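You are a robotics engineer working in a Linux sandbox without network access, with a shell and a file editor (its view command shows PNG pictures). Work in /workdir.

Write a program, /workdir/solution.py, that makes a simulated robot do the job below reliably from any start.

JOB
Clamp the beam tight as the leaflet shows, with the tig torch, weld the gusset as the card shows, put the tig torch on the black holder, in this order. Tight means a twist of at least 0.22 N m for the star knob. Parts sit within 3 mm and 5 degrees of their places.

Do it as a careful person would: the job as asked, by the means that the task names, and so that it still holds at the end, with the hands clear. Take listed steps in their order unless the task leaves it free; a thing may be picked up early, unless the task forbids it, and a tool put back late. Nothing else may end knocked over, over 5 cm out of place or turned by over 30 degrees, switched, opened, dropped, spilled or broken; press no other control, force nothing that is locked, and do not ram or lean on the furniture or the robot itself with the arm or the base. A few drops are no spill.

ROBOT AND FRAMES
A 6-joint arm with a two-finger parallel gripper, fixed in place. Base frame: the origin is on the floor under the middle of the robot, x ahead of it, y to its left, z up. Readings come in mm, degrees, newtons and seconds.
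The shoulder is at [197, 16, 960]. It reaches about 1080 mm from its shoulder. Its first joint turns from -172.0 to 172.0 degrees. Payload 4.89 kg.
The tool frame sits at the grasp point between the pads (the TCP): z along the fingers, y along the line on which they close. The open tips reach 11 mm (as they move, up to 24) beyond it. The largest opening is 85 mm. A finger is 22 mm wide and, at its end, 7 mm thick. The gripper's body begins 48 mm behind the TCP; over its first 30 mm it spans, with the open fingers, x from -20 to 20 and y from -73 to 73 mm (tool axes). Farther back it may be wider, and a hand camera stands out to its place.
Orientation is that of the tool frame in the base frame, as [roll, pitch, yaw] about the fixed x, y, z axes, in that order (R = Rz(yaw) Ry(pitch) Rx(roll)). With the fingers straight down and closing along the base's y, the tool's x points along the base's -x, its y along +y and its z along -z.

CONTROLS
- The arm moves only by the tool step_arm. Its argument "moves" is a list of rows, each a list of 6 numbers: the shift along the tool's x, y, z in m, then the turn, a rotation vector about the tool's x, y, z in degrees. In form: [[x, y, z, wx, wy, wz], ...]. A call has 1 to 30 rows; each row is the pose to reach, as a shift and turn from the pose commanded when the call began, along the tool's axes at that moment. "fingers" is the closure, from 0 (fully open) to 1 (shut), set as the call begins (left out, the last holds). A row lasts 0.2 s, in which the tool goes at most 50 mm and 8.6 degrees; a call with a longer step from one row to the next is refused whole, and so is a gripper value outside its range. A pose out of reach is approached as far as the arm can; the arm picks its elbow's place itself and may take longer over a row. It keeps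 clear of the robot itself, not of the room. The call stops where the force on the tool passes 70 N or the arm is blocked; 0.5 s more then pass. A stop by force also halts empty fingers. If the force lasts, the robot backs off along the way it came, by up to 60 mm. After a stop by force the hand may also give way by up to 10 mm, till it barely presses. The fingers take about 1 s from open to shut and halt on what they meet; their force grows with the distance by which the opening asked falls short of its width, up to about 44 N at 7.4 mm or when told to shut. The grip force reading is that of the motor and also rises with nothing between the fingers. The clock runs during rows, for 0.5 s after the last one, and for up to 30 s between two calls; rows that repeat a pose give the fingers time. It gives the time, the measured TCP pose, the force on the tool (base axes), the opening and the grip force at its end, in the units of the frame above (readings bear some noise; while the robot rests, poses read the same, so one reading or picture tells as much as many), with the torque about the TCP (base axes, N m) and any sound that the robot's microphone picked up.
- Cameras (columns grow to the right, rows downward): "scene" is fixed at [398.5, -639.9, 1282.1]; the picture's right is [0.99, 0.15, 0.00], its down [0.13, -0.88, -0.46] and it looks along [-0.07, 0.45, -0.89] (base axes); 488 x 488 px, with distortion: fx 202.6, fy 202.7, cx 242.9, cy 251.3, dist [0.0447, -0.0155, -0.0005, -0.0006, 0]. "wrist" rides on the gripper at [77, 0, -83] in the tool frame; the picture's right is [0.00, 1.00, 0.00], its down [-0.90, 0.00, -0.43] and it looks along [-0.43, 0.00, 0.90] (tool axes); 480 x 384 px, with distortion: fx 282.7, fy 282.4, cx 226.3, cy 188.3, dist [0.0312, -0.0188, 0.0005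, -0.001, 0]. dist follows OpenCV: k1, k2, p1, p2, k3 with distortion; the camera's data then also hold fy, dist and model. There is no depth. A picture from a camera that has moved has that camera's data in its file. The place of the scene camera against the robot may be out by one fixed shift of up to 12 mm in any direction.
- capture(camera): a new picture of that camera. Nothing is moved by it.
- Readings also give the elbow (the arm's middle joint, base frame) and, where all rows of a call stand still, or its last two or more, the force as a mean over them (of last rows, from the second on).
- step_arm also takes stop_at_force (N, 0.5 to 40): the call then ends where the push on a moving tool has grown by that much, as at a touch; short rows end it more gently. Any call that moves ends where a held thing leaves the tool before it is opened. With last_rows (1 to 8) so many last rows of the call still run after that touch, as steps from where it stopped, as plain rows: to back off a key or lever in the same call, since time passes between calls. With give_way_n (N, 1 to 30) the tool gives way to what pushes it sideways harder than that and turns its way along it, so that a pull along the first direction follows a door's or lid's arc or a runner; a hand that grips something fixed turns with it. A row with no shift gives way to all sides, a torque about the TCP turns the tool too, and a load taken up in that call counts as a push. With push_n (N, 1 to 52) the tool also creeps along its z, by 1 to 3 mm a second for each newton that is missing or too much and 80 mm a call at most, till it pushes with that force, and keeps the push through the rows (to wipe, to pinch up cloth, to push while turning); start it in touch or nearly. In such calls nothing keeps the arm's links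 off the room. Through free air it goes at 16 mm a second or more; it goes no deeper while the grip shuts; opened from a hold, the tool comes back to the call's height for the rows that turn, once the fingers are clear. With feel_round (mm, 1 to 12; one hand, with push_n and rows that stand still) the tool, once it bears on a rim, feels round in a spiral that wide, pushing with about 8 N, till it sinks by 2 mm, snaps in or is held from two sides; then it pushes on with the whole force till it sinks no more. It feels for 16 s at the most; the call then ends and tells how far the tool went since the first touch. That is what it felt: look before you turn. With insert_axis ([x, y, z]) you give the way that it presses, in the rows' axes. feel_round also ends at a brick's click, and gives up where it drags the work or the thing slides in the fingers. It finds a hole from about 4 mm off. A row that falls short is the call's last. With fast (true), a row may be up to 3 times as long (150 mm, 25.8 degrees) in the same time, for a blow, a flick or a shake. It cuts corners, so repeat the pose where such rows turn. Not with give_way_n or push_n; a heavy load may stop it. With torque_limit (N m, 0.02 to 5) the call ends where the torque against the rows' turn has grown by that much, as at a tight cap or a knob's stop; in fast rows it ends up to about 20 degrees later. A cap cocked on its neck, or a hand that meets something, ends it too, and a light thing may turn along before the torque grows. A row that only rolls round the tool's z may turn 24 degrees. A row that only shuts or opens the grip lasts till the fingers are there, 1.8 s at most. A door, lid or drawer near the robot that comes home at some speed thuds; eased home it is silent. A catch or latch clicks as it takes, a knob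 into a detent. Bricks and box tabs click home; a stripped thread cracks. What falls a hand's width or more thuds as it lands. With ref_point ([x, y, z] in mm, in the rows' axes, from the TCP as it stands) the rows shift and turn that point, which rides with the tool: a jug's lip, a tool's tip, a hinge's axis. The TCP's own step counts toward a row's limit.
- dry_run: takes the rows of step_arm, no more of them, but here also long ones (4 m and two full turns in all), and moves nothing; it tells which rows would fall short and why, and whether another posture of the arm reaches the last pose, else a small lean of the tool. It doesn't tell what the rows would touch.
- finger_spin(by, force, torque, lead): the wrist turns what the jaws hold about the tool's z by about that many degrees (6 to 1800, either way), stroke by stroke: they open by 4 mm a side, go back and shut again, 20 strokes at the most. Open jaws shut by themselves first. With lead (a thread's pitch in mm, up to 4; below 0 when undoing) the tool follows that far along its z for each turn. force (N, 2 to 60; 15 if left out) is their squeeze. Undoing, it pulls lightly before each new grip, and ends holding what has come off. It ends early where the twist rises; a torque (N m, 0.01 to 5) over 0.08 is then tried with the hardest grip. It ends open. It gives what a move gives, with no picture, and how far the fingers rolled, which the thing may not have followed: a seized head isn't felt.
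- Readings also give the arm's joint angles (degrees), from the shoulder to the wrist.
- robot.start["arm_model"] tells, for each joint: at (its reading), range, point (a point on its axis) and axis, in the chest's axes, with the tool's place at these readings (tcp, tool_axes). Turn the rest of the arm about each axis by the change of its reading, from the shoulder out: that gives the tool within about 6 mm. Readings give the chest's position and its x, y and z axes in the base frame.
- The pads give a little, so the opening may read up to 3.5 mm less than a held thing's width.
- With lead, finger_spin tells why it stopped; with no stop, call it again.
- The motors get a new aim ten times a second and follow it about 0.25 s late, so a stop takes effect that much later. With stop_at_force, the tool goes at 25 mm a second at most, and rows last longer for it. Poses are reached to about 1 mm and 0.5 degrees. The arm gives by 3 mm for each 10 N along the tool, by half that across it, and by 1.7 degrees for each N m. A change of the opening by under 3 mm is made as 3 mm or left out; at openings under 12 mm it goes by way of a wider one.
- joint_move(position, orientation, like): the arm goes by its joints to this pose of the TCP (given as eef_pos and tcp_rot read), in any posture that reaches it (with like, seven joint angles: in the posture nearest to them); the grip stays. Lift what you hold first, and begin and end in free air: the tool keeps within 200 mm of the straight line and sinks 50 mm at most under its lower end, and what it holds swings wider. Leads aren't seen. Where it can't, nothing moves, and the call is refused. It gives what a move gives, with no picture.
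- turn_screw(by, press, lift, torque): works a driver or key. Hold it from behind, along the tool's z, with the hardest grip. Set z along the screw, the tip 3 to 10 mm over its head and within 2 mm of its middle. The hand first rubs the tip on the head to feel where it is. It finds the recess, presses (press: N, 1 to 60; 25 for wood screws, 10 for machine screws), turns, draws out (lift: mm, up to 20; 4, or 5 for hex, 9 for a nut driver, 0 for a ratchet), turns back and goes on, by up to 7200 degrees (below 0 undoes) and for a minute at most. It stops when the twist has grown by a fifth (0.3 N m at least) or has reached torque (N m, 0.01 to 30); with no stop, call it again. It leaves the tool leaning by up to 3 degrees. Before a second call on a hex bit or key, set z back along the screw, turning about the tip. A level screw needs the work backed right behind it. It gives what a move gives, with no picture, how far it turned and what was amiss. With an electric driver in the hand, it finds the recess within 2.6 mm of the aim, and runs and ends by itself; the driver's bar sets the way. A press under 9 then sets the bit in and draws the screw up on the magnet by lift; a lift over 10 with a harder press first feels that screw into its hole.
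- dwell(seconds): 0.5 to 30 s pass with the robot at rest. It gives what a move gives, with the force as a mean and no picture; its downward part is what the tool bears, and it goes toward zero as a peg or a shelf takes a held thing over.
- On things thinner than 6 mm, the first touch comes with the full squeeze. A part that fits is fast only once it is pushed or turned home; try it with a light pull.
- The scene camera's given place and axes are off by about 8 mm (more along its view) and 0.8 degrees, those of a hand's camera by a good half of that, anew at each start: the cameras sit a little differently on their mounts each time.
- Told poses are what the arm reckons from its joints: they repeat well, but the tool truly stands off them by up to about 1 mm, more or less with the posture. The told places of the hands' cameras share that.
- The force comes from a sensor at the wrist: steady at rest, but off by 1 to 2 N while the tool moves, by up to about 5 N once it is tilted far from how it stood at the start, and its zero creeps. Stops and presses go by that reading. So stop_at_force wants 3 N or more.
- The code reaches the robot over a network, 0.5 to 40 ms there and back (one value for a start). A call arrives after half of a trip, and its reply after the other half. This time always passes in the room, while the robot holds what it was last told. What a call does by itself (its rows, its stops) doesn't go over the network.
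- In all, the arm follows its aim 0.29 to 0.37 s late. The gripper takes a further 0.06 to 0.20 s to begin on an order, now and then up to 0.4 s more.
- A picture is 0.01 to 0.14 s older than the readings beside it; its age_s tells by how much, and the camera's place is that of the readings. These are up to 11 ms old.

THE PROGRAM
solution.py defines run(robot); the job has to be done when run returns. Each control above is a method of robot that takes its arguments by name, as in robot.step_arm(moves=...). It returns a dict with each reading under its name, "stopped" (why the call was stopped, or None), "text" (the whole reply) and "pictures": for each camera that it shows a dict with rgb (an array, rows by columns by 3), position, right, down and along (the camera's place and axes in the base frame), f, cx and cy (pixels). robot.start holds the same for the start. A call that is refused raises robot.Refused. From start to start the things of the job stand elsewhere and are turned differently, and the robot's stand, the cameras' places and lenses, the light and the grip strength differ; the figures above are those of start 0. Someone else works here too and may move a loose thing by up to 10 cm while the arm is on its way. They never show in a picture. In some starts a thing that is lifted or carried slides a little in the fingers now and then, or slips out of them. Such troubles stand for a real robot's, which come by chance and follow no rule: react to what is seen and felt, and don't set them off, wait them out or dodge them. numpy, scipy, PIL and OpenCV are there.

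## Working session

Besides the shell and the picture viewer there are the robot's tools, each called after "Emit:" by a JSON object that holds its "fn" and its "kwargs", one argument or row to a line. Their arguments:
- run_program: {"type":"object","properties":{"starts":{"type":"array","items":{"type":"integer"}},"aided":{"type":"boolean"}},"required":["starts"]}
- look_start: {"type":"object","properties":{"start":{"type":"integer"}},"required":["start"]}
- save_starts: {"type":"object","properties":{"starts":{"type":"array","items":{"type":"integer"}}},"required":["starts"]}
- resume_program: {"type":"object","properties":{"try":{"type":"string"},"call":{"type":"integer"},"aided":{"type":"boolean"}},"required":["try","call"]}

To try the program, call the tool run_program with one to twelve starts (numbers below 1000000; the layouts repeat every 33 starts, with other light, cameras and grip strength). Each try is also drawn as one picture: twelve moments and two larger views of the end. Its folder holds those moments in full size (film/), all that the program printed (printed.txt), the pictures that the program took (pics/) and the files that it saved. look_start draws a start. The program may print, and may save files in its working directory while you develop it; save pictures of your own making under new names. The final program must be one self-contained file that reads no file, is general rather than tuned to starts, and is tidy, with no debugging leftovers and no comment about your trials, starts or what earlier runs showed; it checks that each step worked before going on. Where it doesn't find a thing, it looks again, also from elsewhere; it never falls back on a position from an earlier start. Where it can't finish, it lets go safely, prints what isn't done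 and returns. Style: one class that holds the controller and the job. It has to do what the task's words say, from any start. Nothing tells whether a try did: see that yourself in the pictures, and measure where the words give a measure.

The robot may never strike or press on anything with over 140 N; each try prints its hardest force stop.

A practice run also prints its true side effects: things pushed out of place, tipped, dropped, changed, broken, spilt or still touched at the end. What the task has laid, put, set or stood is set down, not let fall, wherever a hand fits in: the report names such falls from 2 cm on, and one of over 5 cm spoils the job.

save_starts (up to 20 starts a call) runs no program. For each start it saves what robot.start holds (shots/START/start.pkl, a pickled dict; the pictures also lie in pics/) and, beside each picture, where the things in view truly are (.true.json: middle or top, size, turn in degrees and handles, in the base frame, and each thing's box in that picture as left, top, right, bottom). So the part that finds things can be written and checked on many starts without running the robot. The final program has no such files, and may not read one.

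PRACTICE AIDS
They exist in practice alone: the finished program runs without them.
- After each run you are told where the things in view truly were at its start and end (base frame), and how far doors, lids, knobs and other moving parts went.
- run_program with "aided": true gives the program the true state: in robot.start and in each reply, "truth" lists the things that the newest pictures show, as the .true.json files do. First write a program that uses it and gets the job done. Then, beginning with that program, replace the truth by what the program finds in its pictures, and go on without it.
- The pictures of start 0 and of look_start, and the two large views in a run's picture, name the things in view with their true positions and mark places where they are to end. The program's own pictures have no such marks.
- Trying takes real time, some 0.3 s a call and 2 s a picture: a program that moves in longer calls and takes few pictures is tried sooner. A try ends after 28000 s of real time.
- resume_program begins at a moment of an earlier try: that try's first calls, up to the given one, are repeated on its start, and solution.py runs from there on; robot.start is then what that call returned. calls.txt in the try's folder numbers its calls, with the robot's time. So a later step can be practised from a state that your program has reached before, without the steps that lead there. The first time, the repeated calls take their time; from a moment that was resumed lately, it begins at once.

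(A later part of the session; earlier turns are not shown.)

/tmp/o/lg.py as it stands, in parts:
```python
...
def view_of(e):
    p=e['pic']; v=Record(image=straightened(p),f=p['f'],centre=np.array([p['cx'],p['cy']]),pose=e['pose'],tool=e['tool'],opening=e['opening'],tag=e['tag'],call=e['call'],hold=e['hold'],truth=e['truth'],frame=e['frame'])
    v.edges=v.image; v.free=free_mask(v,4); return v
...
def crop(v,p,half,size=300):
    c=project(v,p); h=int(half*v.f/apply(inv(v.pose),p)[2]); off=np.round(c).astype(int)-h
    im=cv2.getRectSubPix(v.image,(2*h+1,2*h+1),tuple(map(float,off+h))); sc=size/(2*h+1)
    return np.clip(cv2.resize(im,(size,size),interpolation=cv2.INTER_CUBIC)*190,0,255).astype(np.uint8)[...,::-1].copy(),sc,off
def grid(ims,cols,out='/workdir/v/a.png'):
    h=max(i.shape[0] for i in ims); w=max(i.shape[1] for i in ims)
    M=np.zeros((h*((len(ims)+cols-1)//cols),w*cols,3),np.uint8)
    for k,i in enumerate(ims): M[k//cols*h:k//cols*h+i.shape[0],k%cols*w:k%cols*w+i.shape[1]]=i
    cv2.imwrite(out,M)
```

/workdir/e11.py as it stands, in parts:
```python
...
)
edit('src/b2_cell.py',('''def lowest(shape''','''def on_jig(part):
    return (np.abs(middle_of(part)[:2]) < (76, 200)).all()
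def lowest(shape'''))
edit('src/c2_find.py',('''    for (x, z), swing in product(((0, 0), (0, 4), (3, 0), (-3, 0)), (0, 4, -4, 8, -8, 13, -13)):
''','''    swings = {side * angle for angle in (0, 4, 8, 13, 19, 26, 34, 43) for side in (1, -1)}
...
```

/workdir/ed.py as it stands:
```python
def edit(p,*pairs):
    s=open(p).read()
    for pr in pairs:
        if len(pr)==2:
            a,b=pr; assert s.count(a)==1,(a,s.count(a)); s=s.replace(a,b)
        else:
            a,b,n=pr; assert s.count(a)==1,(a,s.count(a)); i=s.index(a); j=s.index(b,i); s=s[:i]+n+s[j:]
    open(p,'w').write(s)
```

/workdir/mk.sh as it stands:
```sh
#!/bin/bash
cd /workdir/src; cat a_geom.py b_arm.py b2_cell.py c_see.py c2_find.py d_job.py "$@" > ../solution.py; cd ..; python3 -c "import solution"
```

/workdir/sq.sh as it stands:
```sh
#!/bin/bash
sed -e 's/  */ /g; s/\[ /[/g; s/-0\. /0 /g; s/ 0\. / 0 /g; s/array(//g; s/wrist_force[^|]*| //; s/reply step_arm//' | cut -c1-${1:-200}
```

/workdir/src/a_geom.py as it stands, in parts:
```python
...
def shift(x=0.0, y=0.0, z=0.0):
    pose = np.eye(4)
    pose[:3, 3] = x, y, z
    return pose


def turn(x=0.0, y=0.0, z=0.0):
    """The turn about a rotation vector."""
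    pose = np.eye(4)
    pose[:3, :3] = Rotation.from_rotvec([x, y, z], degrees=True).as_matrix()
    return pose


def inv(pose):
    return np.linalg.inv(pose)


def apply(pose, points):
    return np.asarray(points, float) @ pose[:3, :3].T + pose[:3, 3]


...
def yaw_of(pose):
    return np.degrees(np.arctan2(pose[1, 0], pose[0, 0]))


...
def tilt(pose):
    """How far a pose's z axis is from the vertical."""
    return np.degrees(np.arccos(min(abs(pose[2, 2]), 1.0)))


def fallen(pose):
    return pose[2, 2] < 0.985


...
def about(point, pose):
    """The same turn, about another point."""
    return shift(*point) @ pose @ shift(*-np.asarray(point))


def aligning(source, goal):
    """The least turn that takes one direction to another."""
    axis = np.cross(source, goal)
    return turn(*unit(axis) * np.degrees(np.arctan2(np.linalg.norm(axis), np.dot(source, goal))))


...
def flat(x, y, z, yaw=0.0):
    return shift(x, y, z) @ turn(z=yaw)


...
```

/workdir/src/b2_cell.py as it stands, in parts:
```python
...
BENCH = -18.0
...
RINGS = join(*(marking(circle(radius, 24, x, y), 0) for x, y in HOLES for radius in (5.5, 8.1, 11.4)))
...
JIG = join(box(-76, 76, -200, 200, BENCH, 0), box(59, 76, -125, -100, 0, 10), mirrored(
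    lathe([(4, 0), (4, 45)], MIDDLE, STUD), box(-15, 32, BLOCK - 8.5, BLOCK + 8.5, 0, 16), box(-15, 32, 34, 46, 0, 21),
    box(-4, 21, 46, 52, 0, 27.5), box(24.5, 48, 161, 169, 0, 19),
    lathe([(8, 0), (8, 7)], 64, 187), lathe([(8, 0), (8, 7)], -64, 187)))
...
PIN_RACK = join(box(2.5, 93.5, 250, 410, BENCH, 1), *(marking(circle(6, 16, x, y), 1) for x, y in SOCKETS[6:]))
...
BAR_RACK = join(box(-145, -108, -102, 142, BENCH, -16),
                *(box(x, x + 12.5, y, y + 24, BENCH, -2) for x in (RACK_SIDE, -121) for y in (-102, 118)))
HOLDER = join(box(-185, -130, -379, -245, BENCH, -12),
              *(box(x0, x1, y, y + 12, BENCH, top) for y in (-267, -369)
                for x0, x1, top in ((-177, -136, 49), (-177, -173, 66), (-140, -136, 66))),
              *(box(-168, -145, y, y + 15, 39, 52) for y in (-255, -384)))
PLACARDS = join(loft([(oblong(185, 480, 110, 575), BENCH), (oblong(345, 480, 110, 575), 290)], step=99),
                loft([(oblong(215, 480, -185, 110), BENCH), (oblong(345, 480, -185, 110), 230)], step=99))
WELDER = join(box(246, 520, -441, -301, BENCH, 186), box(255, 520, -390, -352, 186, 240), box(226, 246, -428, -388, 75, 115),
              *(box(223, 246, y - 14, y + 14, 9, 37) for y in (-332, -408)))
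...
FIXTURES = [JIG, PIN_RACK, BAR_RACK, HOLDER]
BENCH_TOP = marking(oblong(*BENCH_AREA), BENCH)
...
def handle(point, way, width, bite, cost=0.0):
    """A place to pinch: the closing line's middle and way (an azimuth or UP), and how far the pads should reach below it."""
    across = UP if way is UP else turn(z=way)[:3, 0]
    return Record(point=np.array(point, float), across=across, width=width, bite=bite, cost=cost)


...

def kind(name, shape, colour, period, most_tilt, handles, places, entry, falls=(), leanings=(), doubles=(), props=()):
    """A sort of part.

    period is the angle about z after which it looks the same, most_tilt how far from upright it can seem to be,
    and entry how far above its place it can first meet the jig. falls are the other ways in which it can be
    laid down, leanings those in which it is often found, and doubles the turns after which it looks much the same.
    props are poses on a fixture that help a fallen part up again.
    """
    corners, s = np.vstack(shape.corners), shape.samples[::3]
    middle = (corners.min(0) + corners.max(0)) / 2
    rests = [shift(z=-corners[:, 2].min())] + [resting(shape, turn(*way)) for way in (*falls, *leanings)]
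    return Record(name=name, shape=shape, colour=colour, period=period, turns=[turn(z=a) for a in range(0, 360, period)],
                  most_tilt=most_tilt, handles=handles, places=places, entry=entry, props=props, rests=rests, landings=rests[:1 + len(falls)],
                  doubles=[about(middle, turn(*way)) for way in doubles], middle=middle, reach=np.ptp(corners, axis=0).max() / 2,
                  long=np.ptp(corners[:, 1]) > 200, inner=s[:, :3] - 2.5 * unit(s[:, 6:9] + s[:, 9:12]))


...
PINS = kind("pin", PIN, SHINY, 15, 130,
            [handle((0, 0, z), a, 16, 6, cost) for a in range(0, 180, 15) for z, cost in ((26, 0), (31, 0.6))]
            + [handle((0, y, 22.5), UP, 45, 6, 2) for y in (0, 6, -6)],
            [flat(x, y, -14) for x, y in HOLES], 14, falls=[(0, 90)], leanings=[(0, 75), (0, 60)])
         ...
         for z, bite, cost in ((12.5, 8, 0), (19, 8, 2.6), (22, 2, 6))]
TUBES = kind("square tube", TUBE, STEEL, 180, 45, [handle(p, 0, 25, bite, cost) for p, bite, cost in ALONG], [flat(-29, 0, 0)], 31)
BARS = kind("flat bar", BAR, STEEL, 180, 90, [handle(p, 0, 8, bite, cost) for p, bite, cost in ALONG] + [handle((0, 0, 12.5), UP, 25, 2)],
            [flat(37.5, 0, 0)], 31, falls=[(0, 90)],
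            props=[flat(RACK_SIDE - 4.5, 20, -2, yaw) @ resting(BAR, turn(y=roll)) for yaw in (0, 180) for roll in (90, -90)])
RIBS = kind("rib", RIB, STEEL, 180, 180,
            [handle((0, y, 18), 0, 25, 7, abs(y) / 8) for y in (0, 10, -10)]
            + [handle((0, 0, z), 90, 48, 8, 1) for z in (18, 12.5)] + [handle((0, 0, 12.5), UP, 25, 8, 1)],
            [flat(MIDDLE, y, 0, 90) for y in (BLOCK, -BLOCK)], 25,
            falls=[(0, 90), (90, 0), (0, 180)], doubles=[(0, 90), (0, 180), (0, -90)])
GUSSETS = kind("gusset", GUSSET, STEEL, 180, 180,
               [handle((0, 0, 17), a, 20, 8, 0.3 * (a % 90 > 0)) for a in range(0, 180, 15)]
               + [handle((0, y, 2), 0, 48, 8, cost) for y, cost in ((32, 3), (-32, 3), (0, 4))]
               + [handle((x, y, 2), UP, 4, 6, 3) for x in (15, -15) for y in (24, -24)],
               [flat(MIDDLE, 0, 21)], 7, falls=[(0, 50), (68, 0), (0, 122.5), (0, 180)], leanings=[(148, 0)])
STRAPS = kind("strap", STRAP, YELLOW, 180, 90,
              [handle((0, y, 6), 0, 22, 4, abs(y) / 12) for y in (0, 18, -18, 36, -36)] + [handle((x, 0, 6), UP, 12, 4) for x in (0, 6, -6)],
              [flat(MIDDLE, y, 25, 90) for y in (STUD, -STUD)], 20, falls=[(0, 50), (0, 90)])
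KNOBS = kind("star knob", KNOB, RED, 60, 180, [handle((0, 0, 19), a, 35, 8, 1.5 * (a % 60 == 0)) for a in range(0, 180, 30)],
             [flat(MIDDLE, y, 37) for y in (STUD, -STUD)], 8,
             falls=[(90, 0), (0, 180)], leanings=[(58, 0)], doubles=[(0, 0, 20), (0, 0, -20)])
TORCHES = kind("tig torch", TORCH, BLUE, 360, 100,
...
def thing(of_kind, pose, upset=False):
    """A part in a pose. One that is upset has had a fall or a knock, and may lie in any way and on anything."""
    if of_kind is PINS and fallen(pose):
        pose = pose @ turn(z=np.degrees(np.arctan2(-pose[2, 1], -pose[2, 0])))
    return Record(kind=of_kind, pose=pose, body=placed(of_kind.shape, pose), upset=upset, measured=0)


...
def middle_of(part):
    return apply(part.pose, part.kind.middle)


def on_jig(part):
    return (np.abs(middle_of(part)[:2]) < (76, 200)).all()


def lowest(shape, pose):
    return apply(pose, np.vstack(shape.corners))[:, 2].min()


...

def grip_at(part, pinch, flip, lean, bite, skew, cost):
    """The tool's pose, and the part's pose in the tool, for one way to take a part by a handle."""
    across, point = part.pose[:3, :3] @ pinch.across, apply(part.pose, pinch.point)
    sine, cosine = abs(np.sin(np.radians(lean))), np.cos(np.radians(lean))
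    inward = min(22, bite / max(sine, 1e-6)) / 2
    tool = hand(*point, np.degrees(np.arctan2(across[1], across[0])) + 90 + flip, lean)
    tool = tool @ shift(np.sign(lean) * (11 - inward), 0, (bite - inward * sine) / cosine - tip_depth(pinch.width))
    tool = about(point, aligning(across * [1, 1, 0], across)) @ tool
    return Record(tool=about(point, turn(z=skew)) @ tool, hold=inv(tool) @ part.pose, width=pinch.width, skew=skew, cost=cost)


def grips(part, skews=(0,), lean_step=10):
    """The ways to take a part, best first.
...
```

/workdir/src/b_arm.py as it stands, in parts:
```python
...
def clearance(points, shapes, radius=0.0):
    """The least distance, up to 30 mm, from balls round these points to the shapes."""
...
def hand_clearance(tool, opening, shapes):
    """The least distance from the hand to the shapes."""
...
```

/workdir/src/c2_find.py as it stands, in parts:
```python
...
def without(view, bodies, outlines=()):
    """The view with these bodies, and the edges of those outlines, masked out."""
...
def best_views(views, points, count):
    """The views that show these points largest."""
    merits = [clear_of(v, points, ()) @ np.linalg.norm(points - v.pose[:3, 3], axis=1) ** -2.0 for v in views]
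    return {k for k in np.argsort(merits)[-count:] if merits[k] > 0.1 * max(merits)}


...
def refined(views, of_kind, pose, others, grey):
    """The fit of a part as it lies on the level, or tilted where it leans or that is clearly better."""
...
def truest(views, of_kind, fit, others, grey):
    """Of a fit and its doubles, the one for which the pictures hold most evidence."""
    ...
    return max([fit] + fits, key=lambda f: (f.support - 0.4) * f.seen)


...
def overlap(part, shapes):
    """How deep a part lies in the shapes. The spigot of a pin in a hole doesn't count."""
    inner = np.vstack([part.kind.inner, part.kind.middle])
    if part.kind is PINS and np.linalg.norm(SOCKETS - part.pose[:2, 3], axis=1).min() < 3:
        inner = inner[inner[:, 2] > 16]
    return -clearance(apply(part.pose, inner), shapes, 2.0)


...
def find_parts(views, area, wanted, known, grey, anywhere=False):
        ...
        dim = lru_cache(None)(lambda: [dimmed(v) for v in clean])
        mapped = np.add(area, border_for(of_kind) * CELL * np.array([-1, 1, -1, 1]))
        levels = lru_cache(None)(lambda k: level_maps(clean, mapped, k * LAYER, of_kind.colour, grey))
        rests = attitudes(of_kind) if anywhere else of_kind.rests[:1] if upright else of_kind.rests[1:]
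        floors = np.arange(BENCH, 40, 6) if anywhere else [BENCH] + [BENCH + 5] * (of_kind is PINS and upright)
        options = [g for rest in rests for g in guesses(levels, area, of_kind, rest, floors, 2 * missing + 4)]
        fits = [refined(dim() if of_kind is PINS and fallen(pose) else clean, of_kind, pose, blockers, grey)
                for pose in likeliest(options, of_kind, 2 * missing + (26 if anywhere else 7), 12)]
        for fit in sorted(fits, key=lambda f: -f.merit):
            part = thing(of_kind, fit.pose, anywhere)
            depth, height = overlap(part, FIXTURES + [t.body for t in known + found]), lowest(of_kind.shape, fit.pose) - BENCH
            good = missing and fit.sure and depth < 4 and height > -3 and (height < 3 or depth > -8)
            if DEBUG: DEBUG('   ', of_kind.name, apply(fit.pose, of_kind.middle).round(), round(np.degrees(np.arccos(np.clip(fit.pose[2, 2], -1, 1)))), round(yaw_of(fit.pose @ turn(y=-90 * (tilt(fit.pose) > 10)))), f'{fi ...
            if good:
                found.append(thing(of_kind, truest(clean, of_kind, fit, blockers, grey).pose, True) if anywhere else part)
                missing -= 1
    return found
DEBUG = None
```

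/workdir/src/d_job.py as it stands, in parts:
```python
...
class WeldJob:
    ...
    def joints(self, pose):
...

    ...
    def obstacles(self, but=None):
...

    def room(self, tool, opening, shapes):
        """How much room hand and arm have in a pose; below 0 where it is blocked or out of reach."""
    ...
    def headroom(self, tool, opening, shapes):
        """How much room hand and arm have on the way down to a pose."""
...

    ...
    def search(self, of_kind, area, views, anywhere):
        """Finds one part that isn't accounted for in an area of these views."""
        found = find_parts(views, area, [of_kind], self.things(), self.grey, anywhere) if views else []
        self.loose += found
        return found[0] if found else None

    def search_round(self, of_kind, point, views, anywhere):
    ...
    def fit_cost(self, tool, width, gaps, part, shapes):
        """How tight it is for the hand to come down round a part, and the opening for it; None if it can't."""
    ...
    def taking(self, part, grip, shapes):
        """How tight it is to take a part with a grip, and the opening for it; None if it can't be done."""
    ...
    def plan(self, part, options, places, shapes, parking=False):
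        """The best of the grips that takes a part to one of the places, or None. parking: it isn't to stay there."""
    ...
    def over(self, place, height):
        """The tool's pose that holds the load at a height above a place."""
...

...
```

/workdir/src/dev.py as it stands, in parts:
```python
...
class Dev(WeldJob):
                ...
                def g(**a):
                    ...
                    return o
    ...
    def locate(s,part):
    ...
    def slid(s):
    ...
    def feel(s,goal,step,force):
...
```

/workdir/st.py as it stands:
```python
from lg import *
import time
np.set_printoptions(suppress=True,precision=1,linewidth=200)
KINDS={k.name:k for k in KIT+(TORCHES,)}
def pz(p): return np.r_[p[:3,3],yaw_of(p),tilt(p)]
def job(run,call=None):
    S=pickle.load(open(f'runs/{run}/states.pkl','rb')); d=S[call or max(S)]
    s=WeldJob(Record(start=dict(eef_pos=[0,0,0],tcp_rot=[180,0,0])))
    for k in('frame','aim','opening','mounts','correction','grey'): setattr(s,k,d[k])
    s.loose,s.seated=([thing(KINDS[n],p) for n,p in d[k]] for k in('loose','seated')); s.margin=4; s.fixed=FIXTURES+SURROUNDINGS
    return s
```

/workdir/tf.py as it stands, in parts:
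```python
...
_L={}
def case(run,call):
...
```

```bash
cd /workdir && cat > t35.py <<'E'
# first locate after each chaos drop: list, with truth
from tf import *
import glob,re
out=[]
for run in sorted(glob.glob('runs/029*')):
    r=run[5:]; pend=False
    for l in open(run+'/dev.txt'):
        m=re.match(r'\[(\d+) t=\d+\] *(.*)',l.rstrip())
        if not m: continue
        c,t=int(m[1]),m[2]
        if t.startswith('CHAOS') and 'None' not in t or 'left the tool' in t: pend=True
        if t.startswith('locate') and 'upset' in t and pend:
            pend=False; E,k,P,known,tr=case(r,c)
            got=re.search(r'upset (.*?) (\d+)s d',t)
            print(r[9:],c,len(E),k.name,'guess',apply(P,k.middle).round().astype(int).tolist(),'true',[(x.astype(int).tolist(),a) for x,a in tr][:2],'none' if got[1]=='[]' else '',got[2]+'s')
    _L.clear() if False else None
E
sed -i 's/^from tf import \*/from tf import *\nimport tf/; s/    _L.clear() if False else None/    tf._L.clear()/' t35.py; python3 t35.py | sed 's/, /,/g'
```

```text
38 84 4 pin guess [52,-129,4] true [([50,-130,9],0)]  19s
38 125 8 pin guess [-208,-429,5] true [([-152,-466,-10],90)]  42s
38 160 4 pin guess [47,127,20] true [([62,146,8],90)]  21s
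38 234 8 pin guess [-29,-168,4] true [([-18,-99,22],0)]  38s
38 406 4 square tube guess [-32,-2,40] true [([-29,0,19],14)]  66s
38 740 4 flat bar guess [36,0,32] true [([34,2,30],62)]  111s
38 2058 8 rib guess [10,-147,29] true [([12,-71,12],0)]  63s
38 2094 4 gusset guess [7,1,39] true [([12,1,34],0)]  29s
38 2114 4 strap guess [9,-106,45] true [([11,-115,26],98)]  20s
38 2142 8 star knob guess [5,-113,58] true [([96,-154,-4],55)]  32s
38 2193 8 star knob guess [13,-105,58] true [([75,-279,0],156)] none 37s
42 95 4 pin guess [50,133,5] true [([50,130,9],0)]  18s
42 154 4 pin guess [-29,173,19] true [([-26,139,8],90)]  18s
42 228 8 pin guess [-28,-165,22] true [([-33,-319,-10],90)] none 39s
42 386 4 square tube guess [-30,-3,43] true [([-30,-1,12],0)]  61s
42 438 4 flat bar guess [37,-1,29] true [([37,-1,12],0)]  70s
42 490 8 rib guess [6,144,35] true [([-5,232,-6],90)]  100s
42 569 8 rib guess [7,-147,34] true [([9,-145,12],0)] none 110s
42 900 4 gusset guess [-85,253,-5] true [([-122,298,-5],0)]  53s
47 86 4 pin guess [50,-129,4] true [([51,-130,9],0)]  20s
47 153 8 pin guess [-51,-131,4] true [([-52,-121,16],28)] none 36s
47 497 4 pin guess [52,132,5] true [([103,146,-10],90),([-113,-142,-10],90)]  21s
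47 593 4 rib guess [148,49,-5] true [([149,37,-6],0)]  33s
47 621 4 square tube guess [-28,0,38] true [([-47,-1,19],53)]  72s
47 649 4 flat bar guess [-210,22,-4] true [([-209,21,-6],0)]  43s
47 733 8 rib guess [8,143,27] true [([-29,234,-6],180)] none 110s
47 844 4 gusset guess [10,4,39] true [([9,4,38],5)]  84s
47 1059 8 strap guess [9,-103,45] true [([96,-80,1],164)]  68s
47 1169 4 strap guess [9,-104,45] true [([9,-104,36],8)]  22s
47 1994 4 star knob guess [6,-103,57] true [([5,-104,58],8)]  17s
47 2035 4 star knob guess [11,102,58] true [([3,75,17],90)]  15s
47 2059 4 tig torch guess [-53,-31,31] true [([-109,-72,-6],76)]  24s
49 86 4 pin guess [50,-131,5] true [([51,-130,9],0)]  18s
49 145 4 pin guess [48,135,20] true [([48,106,8],90)]  18s
49 205 8 pin guess [-28,-71,22] true [([-9,-8,22],0)]  39s
49 233 4 pin guess [-50,-130,5] true [([-46,-125,22],0)]  22s
49 337 4 square tube guess [-28,-2,38] true [([-29,0,12],0)]  55s
49 401 10 flat bar guess [38,2,29] true [([127,3,-7],102)]  326s
49 449 4 strap guess [3,-253,-11] true [([5,-253,-12],0)]  33s
49 474 4 rib guess [-62,262,-5] true [([-62,262,-6],0)]  35s
49 518 8 rib guess [8,146,35] true [([10,145,12],0)] none 107s
49 1058 8 gusset guess [9,-1,39] true [([66,20,13],0)]  168s
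49 1183 4 gusset guess [-34,-58,41] true [([-71,-91,20],33)]  34s
49 1241 4 strap guess [64,-3,53] true [([92,-43,12],89)]  26s
54 92 8 pin guess [48,-128,20] true [([60,-105,25],0)] none 38s
54 266 4 pin guess [-31,-170,5] true [([38,-100,8],90),([-24,-166,16],18)]  17s
54 333 8 pin guess [-50,-133,4] true [([-42,-67,22],0),([38,-100,8],90)]  32s
54 385 4 square tube guess [-28,3,41] true [([-30,1,12],0)]  63s
54 437 4 flat bar guess [38,-3,29] true [([43,-1,28],29)]  56s
54 457 4 strap guess [-28,-251,-11] true [([-28,-251,-12],0)]  36s
54 485 8 rib guess [16,-99,56] true [([6,6,22],153)] none 110s
54 684 8 rib guess [7,-143,35] true [([7,-77,12],90),([6,6,22],153)]  148s
54 712 8 gusset guess [7,0,36] true [([7,49,41],0)] none 509s
54 1026 4 strap guess [8,-104,45] true [([9,-104,42],12)]  25s
54 2147 4 star knob guess [7,-105,57] true [([16,-122,30],69)]  16s
54 2174 4 star knob guess [16,-120,45] true [([15,-120,21],57)]  20s
54 2213 4 star knob guess [8,-104,55] true [([9,-105,57],0)]  17s
54 2259 4 tig torch guess [-51,-32,29] true [([-105,-28,8],98)]  24s
61 84 4 pin guess [47,-130,21] true [([49,-130,9],0)]  17s
61 143 4 pin guess [-31,-167,5] true [([-30,-155,22],0)]  17s
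61 169 4 pin guess [-29,-155,21] true [([-29,-155,22],0)]  22s
61 187 4 pin guess [-29,-155,21] true [([-28,-155,22],0)]  23s
61 230 8 pin guess [-52,-134,21] true [([-51,-123,17],24)]  36s
61 536 4 square tube guess [-28,-1,37] true [([-36,0,12],0)]  61s
61 590 4 flat bar guess [34,0,31] true [([36,-1,12],0)]  81s
61 641 8 rib guess [6,-143,35] true [([7,-145,12],0)] none 83s
61 1000 4 gusset guess [-60,444,-5] true [([-88,490,-5],0)]  50s
```

```bash
cd /workdir && export OMP_NUM_THREADS=1 && cat > t36.py <<'E'
from tf import *
import tf
ims=[]
for a in sys.argv[1:]:
    r,c=a.split(':'); r='029_start'+r; E,k,P,known,tr=case(r,int(c)); m=min(tr,key=lambda t:np.linalg.norm(t[0]-apply(P,k.middle)))[0]
    V=[view_of(e) for e in E]; I=sorted(best_views(V,m[None]+np.zeros((2,3)),3))
    for i in (I+I+I)[:3]:
        im=crop(V[i],m,60,200)[0][::-1,::-1].copy(); cv2.putText(im,f'{a} {i}',(3,12),0,.45,(0,255,255),1); ims.append(im)
    tf._L.clear()
grid(ims,6)
E
python3 t36.py 42:569 49:518 54:485 47:733 38:2094 54:712 47:1169 47:153 54:92 38:2114
```

```text
(no output)
```

View /workdir/v/a.png

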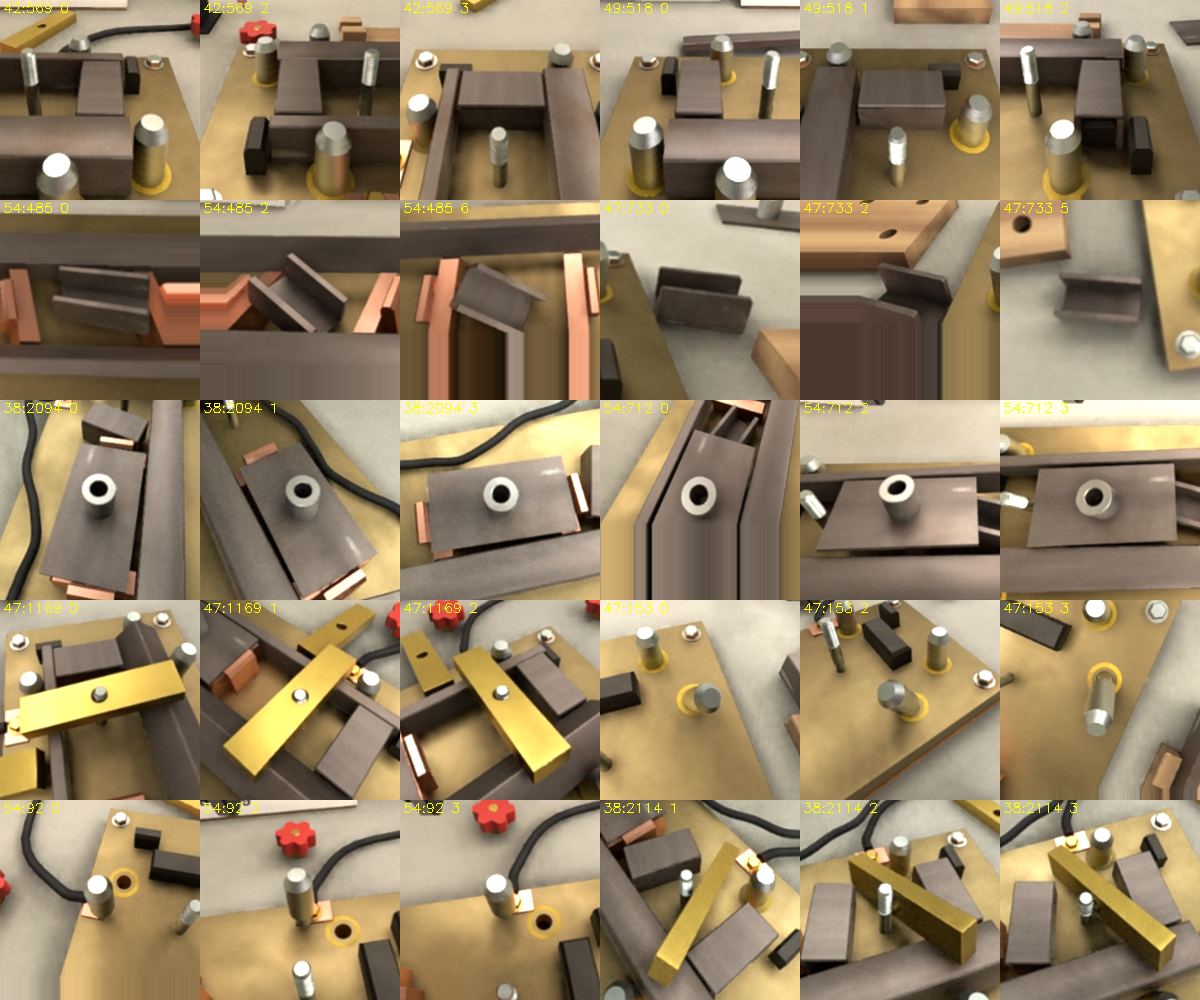

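```bash
cd /workdir && export OMP_NUM_THREADS=1 && grep -v '\]  \. ' runs/029_start38/dev.txt | awk -F'[][ ]' '$2>=100 && $2<=125' | ./sq.sh 170; cat > t37.py <<'E'
from tf import *
def at(r,c,poses,n=4):
    E,k,P,known,tr=case('029_start'+r,c); V=[view_of(e) for e in E][:n]; grey=job('029_start'+r).grey
    bodies=[t.body for t in known]
    W=[without(v,[],[PIN_RACK,BAR_RACK,BENCH_TOP]+bodies+[JIG,RINGS,HOLDER]) for v in V]
    for p in poses+[P]:
      for X in (W,V):
        f=refined(X,k,p,FIXTURES+bodies,grey); print(r,c,k.name,'masked' if X is W else 'plain ',apply(f.pose,k.middle).round(),round(tilt(f.pose)),f'sup {f.support:.2f} col {f.colour:.2f} seen {f.seen:.0f} depth {overlap(thing(k,f.pose),FIXTURES+bodies):.1f}')
at('42',569,[RIBS.places[1]]); at('49',518,[RIBS.places[0]]); at('38',2094,[GUSSETS.places[0]]); at('47',1169,[shift(z=5)@STRAPS.places[1]])
E
python3 t37.py; python3 tf.py 4 029_start47:153:close 029_start54:92:close 029_start38:2094:close 029_start47:1169:close | ./sq.sh 170
```

```text
[100 t=160] take True 14.7 hold dev [0.3 0 -0.2 0 0 0. ]
[100 t=160] CHAOS pin None
[102 t=162] held [0. 0 0 0 0 0.] w 14.7 true [0.4 2.7 17.7] tilt 11/0 
[103 t=163] felt at [0.9 -1.4 14.2] F [0.4 -0.4 0.6] T [-8. 7. 1.]
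[104 t=164] felt at [0.5 -1. 35.2] F [0.6 -0.4 0.8] T [-5. 1. 1.]
[104 t=164] lower False [0.3 -1.1 31.2 0 -0.1 -0.1]
[106 t=166] held [0. 0 0 0 0 0.] w 14.7 true [-0.3 3.1 17. ] tilt 15/0 
[107 t=166]  eef_pos: [644.7, -579.4, 882.9] | tcp_rot: [-179.9, -0.2, -150.1] | width: 0.0 | stopped in row 18: the held thing left the tool; the commanded pose is now t
[125 t=203] locate pin [-207.6 -429. -17.7 14.9 0.2] -> WIDE upset [[-173.1, -458.7, -10.5, -22.2, 88.9])] 42s d[0.6 -0.8 -0.6 -1.5 -0.6 -0.2] sup 0.22 col 0.40 seen 291
[125 t=203] TRUTH [([-152., -466., -10.]), 90)] est [-152. -467. -10.]
[125 t=203] plan pin [132.8 41.7 -18. 0 0. ] c1.1 lean 10/10 skew 0 open 30/24 1s
42 569 rib masked [   8. -145.   11.] 0 sup 0.71 col 0.68 seen 47 depth 6.8
42 569 rib plain  [   8. -145.   11.] 0 sup 0.72 col 0.68 seen 180 depth 6.8
42 569 rib masked [   7. -147.   35.] 0 sup 0.23 col 0.35 seen 140 depth 0.8
42 569 rib plain  [   7. -147.   36.] 0 sup 0.25 col 0.40 seen 304 depth 0.3
49 518 rib masked [ 11. 145.  12.] 0 sup 0.69 col 0.61 seen 109 depth 6.5
49 518 rib plain  [ 11. 145.  11.] 0 sup 0.69 col 0.60 seen 214 depth 6.6
49 518 rib masked [  8. 146.  34.] 0 sup 0.14 col 0.43 seen 149 depth 0.2
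49 518 rib plain  [  8. 146.  35.] 0 sup 0.23 col 0.41 seen 307 depth -0.1
38 2094 gusset masked [ 8.  0. 34.] 0 sup 0.28 col 0.42 seen 348 depth 2.3
38 2094 gusset plain  [ 9.  0. 35.] 0 sup 0.42 col 0.39 seen 700 depth 0.4
38 2094 gusset masked [ 7.  1. 41.] 0 sup 0.30 col 0.37 seen 412 depth -0.0
38 2094 gusset plain  [ 9.  1. 38.] 0 sup 0.40 col 0.35 seen 701 depth 0.3
47 1169 strap masked [   9. -105.   36.] 8 sup 0.82 col 0.71 seen 245 depth 5.5
47 1169 strap plain  [   8. -105.   36.] 9 sup 0.85 col 0.73 seen 478 depth 5.5
47 1169 strap masked [  10. -105.   42.] 0 sup 0.33 col 0.66 seen 265 depth 4.7
47 1169 strap plain  [  10. -105.   42.] 0 sup 0.31 col 0.67 seen 513 depth 4.5
start47 153 close 4 pin true [([-52.0, -121.0, 16.0], 28)] found [] 1s
 [-53. -122. 16.] 31 101 0.65 0.63 128 4.4 False
 [-55. -114. 15.] 0 0 0.30 0.61 148 7.8 False
 [-65. -115. 18.] 134 -180 0.26 0.74 244 0.4 False
 [-54. -117. 10.] 0 0 0.28 0.62 140 10.6 False
start54 92 close 4 pin true [([60.0, -105.0, 25.0], 0)] found [] 1s
 [60. -105. 25.] 0 8 0.73 0.68 141 5.3 False
 [59. -106. 26.] 0 0 0.72 0.68 141 5.0 False
 [63. -105. 19.] 0 0 0.37 0.55 121 6.4 False
 [47. -106. 34.] 129 -178 0.25 0.94 252 -13.4 False
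start38 2094 close 4 gusset true [([12.0, 1.0, 34.0], 0)] found [([13.0, 0.0, 13.0], 180)] 0.77 0.66 311 9s
 [13. 0 13.] 180 -2 0.77 0.66 311 2.3 True
 [13. 0 12.] 180 -2 0.77 0.66 312 11.3 0
 [12. 0 15.] 175 178 0.80 0.65 324 9.0 0
 [12. 0 15.] 175 178 0.80 0.65 324 9.0 0
start47 1169 close 4 strap true [([9.0, -104.0, 36.0], 8)] found [([-6.0, -104.0, 38.0], 8)] 0.48 0.62 334 4s
 [9. -105. 36.] 8 90 0.82 0.71 246 5.5 False
 [9. -105. 36.] 9 -90 0.82 0.71 244 5.5 False
 [9. -105. 36.] 9 -90 0.82 0.71 244 5.5 False
 [9. -105. 36.] 9 -90 0.82 0.71 244 5.5 False
```

```bash
cd /workdir && export OMP_NUM_THREADS=1 && cat > t38.py <<'E'
from st import *
import sys
def state(r,call):
    S=pickle.load(open(f'runs/029_start{r}/states.pkl','rb')); c=min(k for k in S if k>=call); return job(f'029_start{r}',c)
def deg(p): return round(np.degrees(np.arccos(np.clip(p[2,2],-1,1))))
CASES=[('54',437,BARS),('47',621,TUBES),('49',474,BARS),('47',2035,KNOBS),('38',2114,STRAPS),('54',684,RIBS),('54',356,PINS),('61',507,PINS),('47',593,PINS)]
if __name__=='__main__':
  for r,c,k in CASES:
    s=state(r,c); parts=[t for t in s.loose if t.kind is k]; parts=[t for t in parts if on_jig(t)] or parts
    for t in parts[:1]:
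        shapes=s.obstacles(but=t); G=list(grips(t,(0,) if k.long else (0,15,-15,30,-30),5)); t0=time.time()
        rooms=np.array([min(s.room(g.tool,g.width+5,shapes),s.headroom(g.tool,g.width+5,shapes)) if s.joints(g.tool) is not None else -99 for g in G if not g.skew])
        own=np.array([hand_clearance(g.tool,g.width+5,[t.body]) for g in G if not g.skew])
        print(r,c,k.name,middle_of(t).round(),deg(t.pose),'up',t.pose[2,:3].round(2).tolist(),'yaxis',t.pose[:3,1].round(2).tolist(),'grips',len(rooms),'best',np.sort(np.minimum(rooms,own))[-3:],'ok',sum(bool(s.taking(t,g,shapes)) for g in G),f'{time.time()-t0:.0f}s',flush=True)
E
python3 t38.py | sed 's/, /,/g' | ./sq.sh 200
```

```text
54 437 flat bar [42. -1. 27.] 25 up [-0.42,0.0,0.91] yaxis [-0.0,1.0,0.0] grips 2250 best [-99. -99. -99.] ok 0 0s
47 621 square tube [-47. -2. 18.] 52 up [-0.79,0.02,0.62] yaxis [0.14,-0.99,0.02] grips 0 best [] ok 0 0s
49 474 flat bar [128. 4. -5.] 57 up [-0.83,0.03,0.55] yaxis [0.06,-1.0,0.03] grips 50 best [-26.3 -24. -24. ] ok 0 0s
47 2035 star knob [4. 75. 16.] 87 up [0.96,-0.27,0.06] yaxis [-0.12,-0.96,-0.27] grips 800 best [-4.4 -4.4 -3.8] ok 0 4s
38 2114 strap [11. -116. 26.] 97 up [0.94,0.33,-0.12] yaxis [-0.86,-0.39,0.33] grips 300 best [-3.6 -3.4 -3.4] ok 0 5s
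54 684 rib [6. -78. 12.] 91 up [1.0,0.04,-0.01] yaxis [1.0,-0.02,0.04] grips 600 best [-1.1 -1. -1. ] ok 0 5s
54 356 pin [-152. -279. 32.] 41 up [-0.65,0.0,0.76] yaxis [-0.29,0.96,0.0] grips 900 best [-8.4 -7.9 -7.9] ok 0 9s
61 507 pin [209. 342. 4.] 0 up [0.0,0.0,1.0] yaxis [0.0,1.0,0.0] grips 3600 best [-3.2 -2.8 -1. ] ok 0 17s
47 593 pin [218. 171. 2.] 20 up [-0.34,0.0,0.94] yaxis [-0.78,0.63,0.0] grips 1500 best [-15.2 -15.2 -13.9] ok 0 8s
```

```bash
cd /workdir && export OMP_NUM_THREADS=1 && grep -n -B3 -A2 "70 N\|passed" runs/029_start47/dev.txt | grep -v '\]  \. ' | ./sq.sh 260 | head -8; cat > e15.py <<'E'
from ed import edit
edit('src/c2_find.py',
('''    inner = np.vstack([part.kind.inner, part.kind.middle])
''','''    inner = part.kind.inner
'''),
('''        for fit in sorted(fits, key=lambda f: -f.merit):
''','''    return found
DEBUG''','''        for fit in fits:
            fit.merit -= 0.1 * max(overlap(thing(of_kind, fit.pose), [*FIXTURES, PLACARDS, WELDER]) - 3, 0)
        for fit in sorted(fits, key=lambda f: -f.merit):
            part, others = thing(of_kind, fit.pose, anywhere), [t.body for t in known + found]
            height = lowest(of_kind.shape, fit.pose) - BENCH
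            borne = height > -3 and (height < 3 or overlap(part, FIXTURES + others) > -8)
            apart_from_others = overlap(part, others) < 4 and clearance(middle_of(part)[None], others) > -2
            good = missing and fit.merit > 0.42 and borne and apart_from_others
            if DEBUG: DEBUG('   ', of_kind.name, apply(fit.pose, of_kind.middle).round(), round(np.degrees(np.arccos(np.clip(fit.pose[2, 2], -1, 1)))), round(yaw_of(fit.pose @ turn(y=-90 * (tilt(fit.pose) > 10)))), f'{fit.support:.2f} {fit.colour:.2f} {fit.seen:.0f}', round(fit.merit, 2), good)
            if good:
                found.append(thing(of_kind, truest(clean, of_kind, fit, blockers, grey).pose, True) if anywhere else part)
                missing -= 1
'''))
edit('src/b2_cell.py',
('''falls=(), leanings=(), doubles=(), props=()):''','''falls=(), leanings=(), doubles=(), props=(), flips=()):'''),
('''    props are poses on a fixture that help a fallen part up again.
''','''    props are poses on a fixture that help a fallen part up again, flips the angles about y that change nothing.
'''),
('''doubles=[about(middle, turn(*way)) for way in doubles], middle''','''doubles=doubles, flips=[about(middle, turn(y=a)) for a in (0, *flips)], middle'''),
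('''[flat(-29, 0, 0)], 31)''','''[flat(-29, 0, 0)], 31,
             flips=(90, 180, 270))'''),
('''[flat(37.5, 0, 0)], 31, falls=[(0, 90)],''','''[flat(37.5, 0, 0)], 31, falls=[(0, 90)], flips=(180,),'''),
('''doubles=[(0, 90), (0, 180), (0, -90)])''','''doubles=[about((0, 0, 12.5), turn(y=a)) for a in (90, 180, 270)])'''),
('''leanings=[(148, 0)])''','''leanings=[(148, 0)],
               doubles=[about((0, 0, 2), turn(y=180))])'''),
('''falls=[(0, 50), (0, 90)])''','''falls=[(0, 50), (0, 90)], flips=(180,))'''),
('''doubles=[(0, 0, 20), (0, 0, -20)])''','''doubles=[turn(z=20), turn(z=-20)])'''),
('''    if of_kind is PINS and fallen(pose):
        pose = pose @ turn(z=np''','''    if pose[2, 2] < 0.7:
        pose = max((pose @ flip for flip in of_kind.flips), key=lambda p: round(p[2, 2], 3))
    if of_kind is PINS and fallen(pose):
        pose = pose @ turn(z=np'''),
('upset=upset, measured=0)','upset=upset, measured=0, wedged=False)'),
('''def grip_at(part''','''@@END''','''X'''),
) if 0 else None
E
grep -n "is pose for pose in BARS.props" src/d_job.py; tail -25 src/b2_cell.py | head -3
```

```text
455-[961 t=2115] grasped sup 0.81 n 38 w 48.3 true [0.8 0 -0.2] tilt 180/0
456-[962 t=2117] take True 48.3 hold dev [0 0 0.1 0 0 0 ]
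457-[964 t=2123] held [-7.7 0 0.6 0 33.1 0 ] w 48.3 true [1.4 -0.5 -4.1] tilt 112/79 CHANGED
458:[965 t=2123]  eef_pos: [583.6, 51.9, 822.3] | tcp_rot: [-177.6, 81.4, 90.3] | width: 48.3 | stops so far: 1, the hardest at 70 N | stopped in row 6: the force on the tool passed its limit at 70 N (the readings are from after the stop); the commanded pose i
459-[965 t=2125] felt at [1.4 0.5 7.5] F [1.2 -2.4 -0.7] T [-21. 9. -54.]
460-[966 t=2126] felt at [4.4 0.7 16.5] F [14.5 0.6 -9.2] T [-66. 26. -157.]
--
1366-[2004 t=3829] held [0. 0 0. 0 0 -0.] w 35.2 true [-1.1 0.3 0.2] tilt 1/0 
691:                if any(part.pose is pose for pose in BARS.props):
    as_it_lies = min(poses, key=angle)
    return [pose for pose in poses if pose[2, 2] > as_it_lies[2, 2] + 0.1 and part.kind is not PINS] + [as_it_lies]
```

```bash
cd /workdir && export OMP_NUM_THREADS=1 && python3 - <<'E'
s=open('e15.py').read()
s=s.replace("""('''def grip_at(part''','''@@END''','''X'''),
) if 0 else None""","""('''def grip_at(part''','''    across, point =''','''def grip_at(part, pinch, flip, lean, bite, skew, level, cost):
    \"\"\"The tool's pose, and the part's pose in the tool, for one way to take a part by a handle.\"\"\"
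'''),
('''    tool = about(point, aligning(across * [1, 1, 0], across)) @ tool
''','''def grips(part''','''    square = about(point, aligning(across * [1, 1, 0], across)) @ tool
    span = pinch.width / np.cos(np.radians(skew)) + 22 * np.tan(np.radians(abs(skew))) + 25 * level * abs(across[2])
    return Record(tool=about(point, turn(z=skew)) @ (tool if level else square), hold=inv(square) @ part.pose,
                  width=pinch.width, span=span, skew=skew, cost=cost)


'''),
('''    A skew grip comes down turned''','''    return (grip_at(''','''    A skew grip comes down turned against the part, and a level one doesn't follow its slope:
    the closing fingers then draw the part square.
    \"\"\"
    pinches = [(h, abs(part.pose[2, :3] @ h.across)) for h in part.kind.handles]
    pinches = [(h, level, h.cost + (4 + 3 * slope if level else 10 * slope ** 2)) for h, slope in pinches for level in (False, True)
               if slope < (0.2 if part.kind is PINS else 0.72) and (slope > 0.2 or not level)]
    ways = [(h, flip, lean, h.bite - less, skew, level, cost + 0.4 * less + (lean / 30) ** 2 + abs(skew) / 8)
            for (h, level, cost), flip, lean, less, skew in product(pinches, (0, 180), np.arange(-60, 61, lean_step), (0, 2, 4, 6), skews)
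            if h.bite - less >= 2 and (not skew or h.width <= 25 and not level)]
'''),
)
edit('src/d_job.py',
('any(part.pose is pose for pose in BARS.props)','any(plan.place is pose for pose in BARS.props)'),
('''    def fit_cost(self, tool, width, gaps, part, shapes):''','''        if any(self.joints(''','''    def fit_cost(self, tool, width, gaps, part, shapes, least=1.2):
        \"\"\"How tight it is for the hand to come down round a part, and the opening for it; None if it can't.\"\"\"
'''),
('''            if room < -gaps[0]:
''','''            if options and''','''            if room < least - 1.2 - gaps[0]:
                break
            if room > least and hand_clearance(tool, opening, [part]) > 1.2:
                room = min(room, self.headroom(tool, opening, shapes))
                if room > least:
                    options.append((0.6 * max(4.5 - room, 0) + 0.25 * (gaps[0] - gap), opening))
'''),
('''            skew = np.radians(abs(grip.skew))
''','''            if grip.skew and''','''            gaps, least = ((7, 4.5, 2.5, 1.5), -4) if part.wedged else ((7, 4.5, 2.5), 1.2)
            grip.taking = self.fit_cost(grip.tool, grip.span, gaps, part.body, shapes, least)
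'''),
('''            return -1.0
        return min(hand''','''            return -5.0
        return min(hand'''),
('''            self.slid()
            self.feel(self.over(shift(x, y)''','''            if self.slid() and self.room(self.over(place, 2), self.opening, self.obstacles()) < 0:
                break
            self.feel(self.over(shift(x, y)'''),
('''            if plan is None:
                raise RuntimeError(f"no {of_kind.name} is to be had")
''','''            if plan is None:
                self.try_harder(of_kind)
                continue
'''),
('''    def install(self''','''    def try_harder(self, of_kind):
        \"\"\"Where no part of a kind can be taken: measures one anew, or else lets the fingers brush its neighbours.\"\"\"
        part = min((t for t in self.loose if t.kind is of_kind), key=lambda t: (t.wedged, t.measured))
        if part.wedged:
            raise RuntimeError(f"no {of_kind.name} can be taken")
        if part.measured:
            part.wedged = True
        else:
            self.locate(part)

    def install(self'''),
)
""")
open('e15.py','w').write(s)
E
python3 e15.py && ./mk.sh dev.py && grep -n "room < least" -B6 -A10 src/d_job.py | head -30
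```

```text
331-        if any(self.joints(shift(z=z) @ tool) is None for z in (-4, 0, 50)):
332-            return None
333-        options = []
334-        for gap in gaps:
335-            opening = min(max(width + 2 * gap, 14), FULL_OPENING)
336-            room = self.room(tool, opening, shapes)
337:            if room < least - 1.2 - gaps[0]:
338-                break
339-            if room > least and hand_clearance(tool, opening, [part]) > 1.2:
340-                room = min(room, self.headroom(tool, opening, shapes))
341-                if room > least:
342-                    options.append((0.6 * max(4.5 - room, 0) + 0.25 * (gaps[0] - gap), opening))
343-            if options and options[-1][0] < 0.01:
344-                break
345-        setbacks = sum((apart(tool, pose) < (20, 15)).all() for pose in self.setbacks)
346-        return min(((cost + 2 * setbacks, opening) for cost, opening in options), default=None)
347-
```

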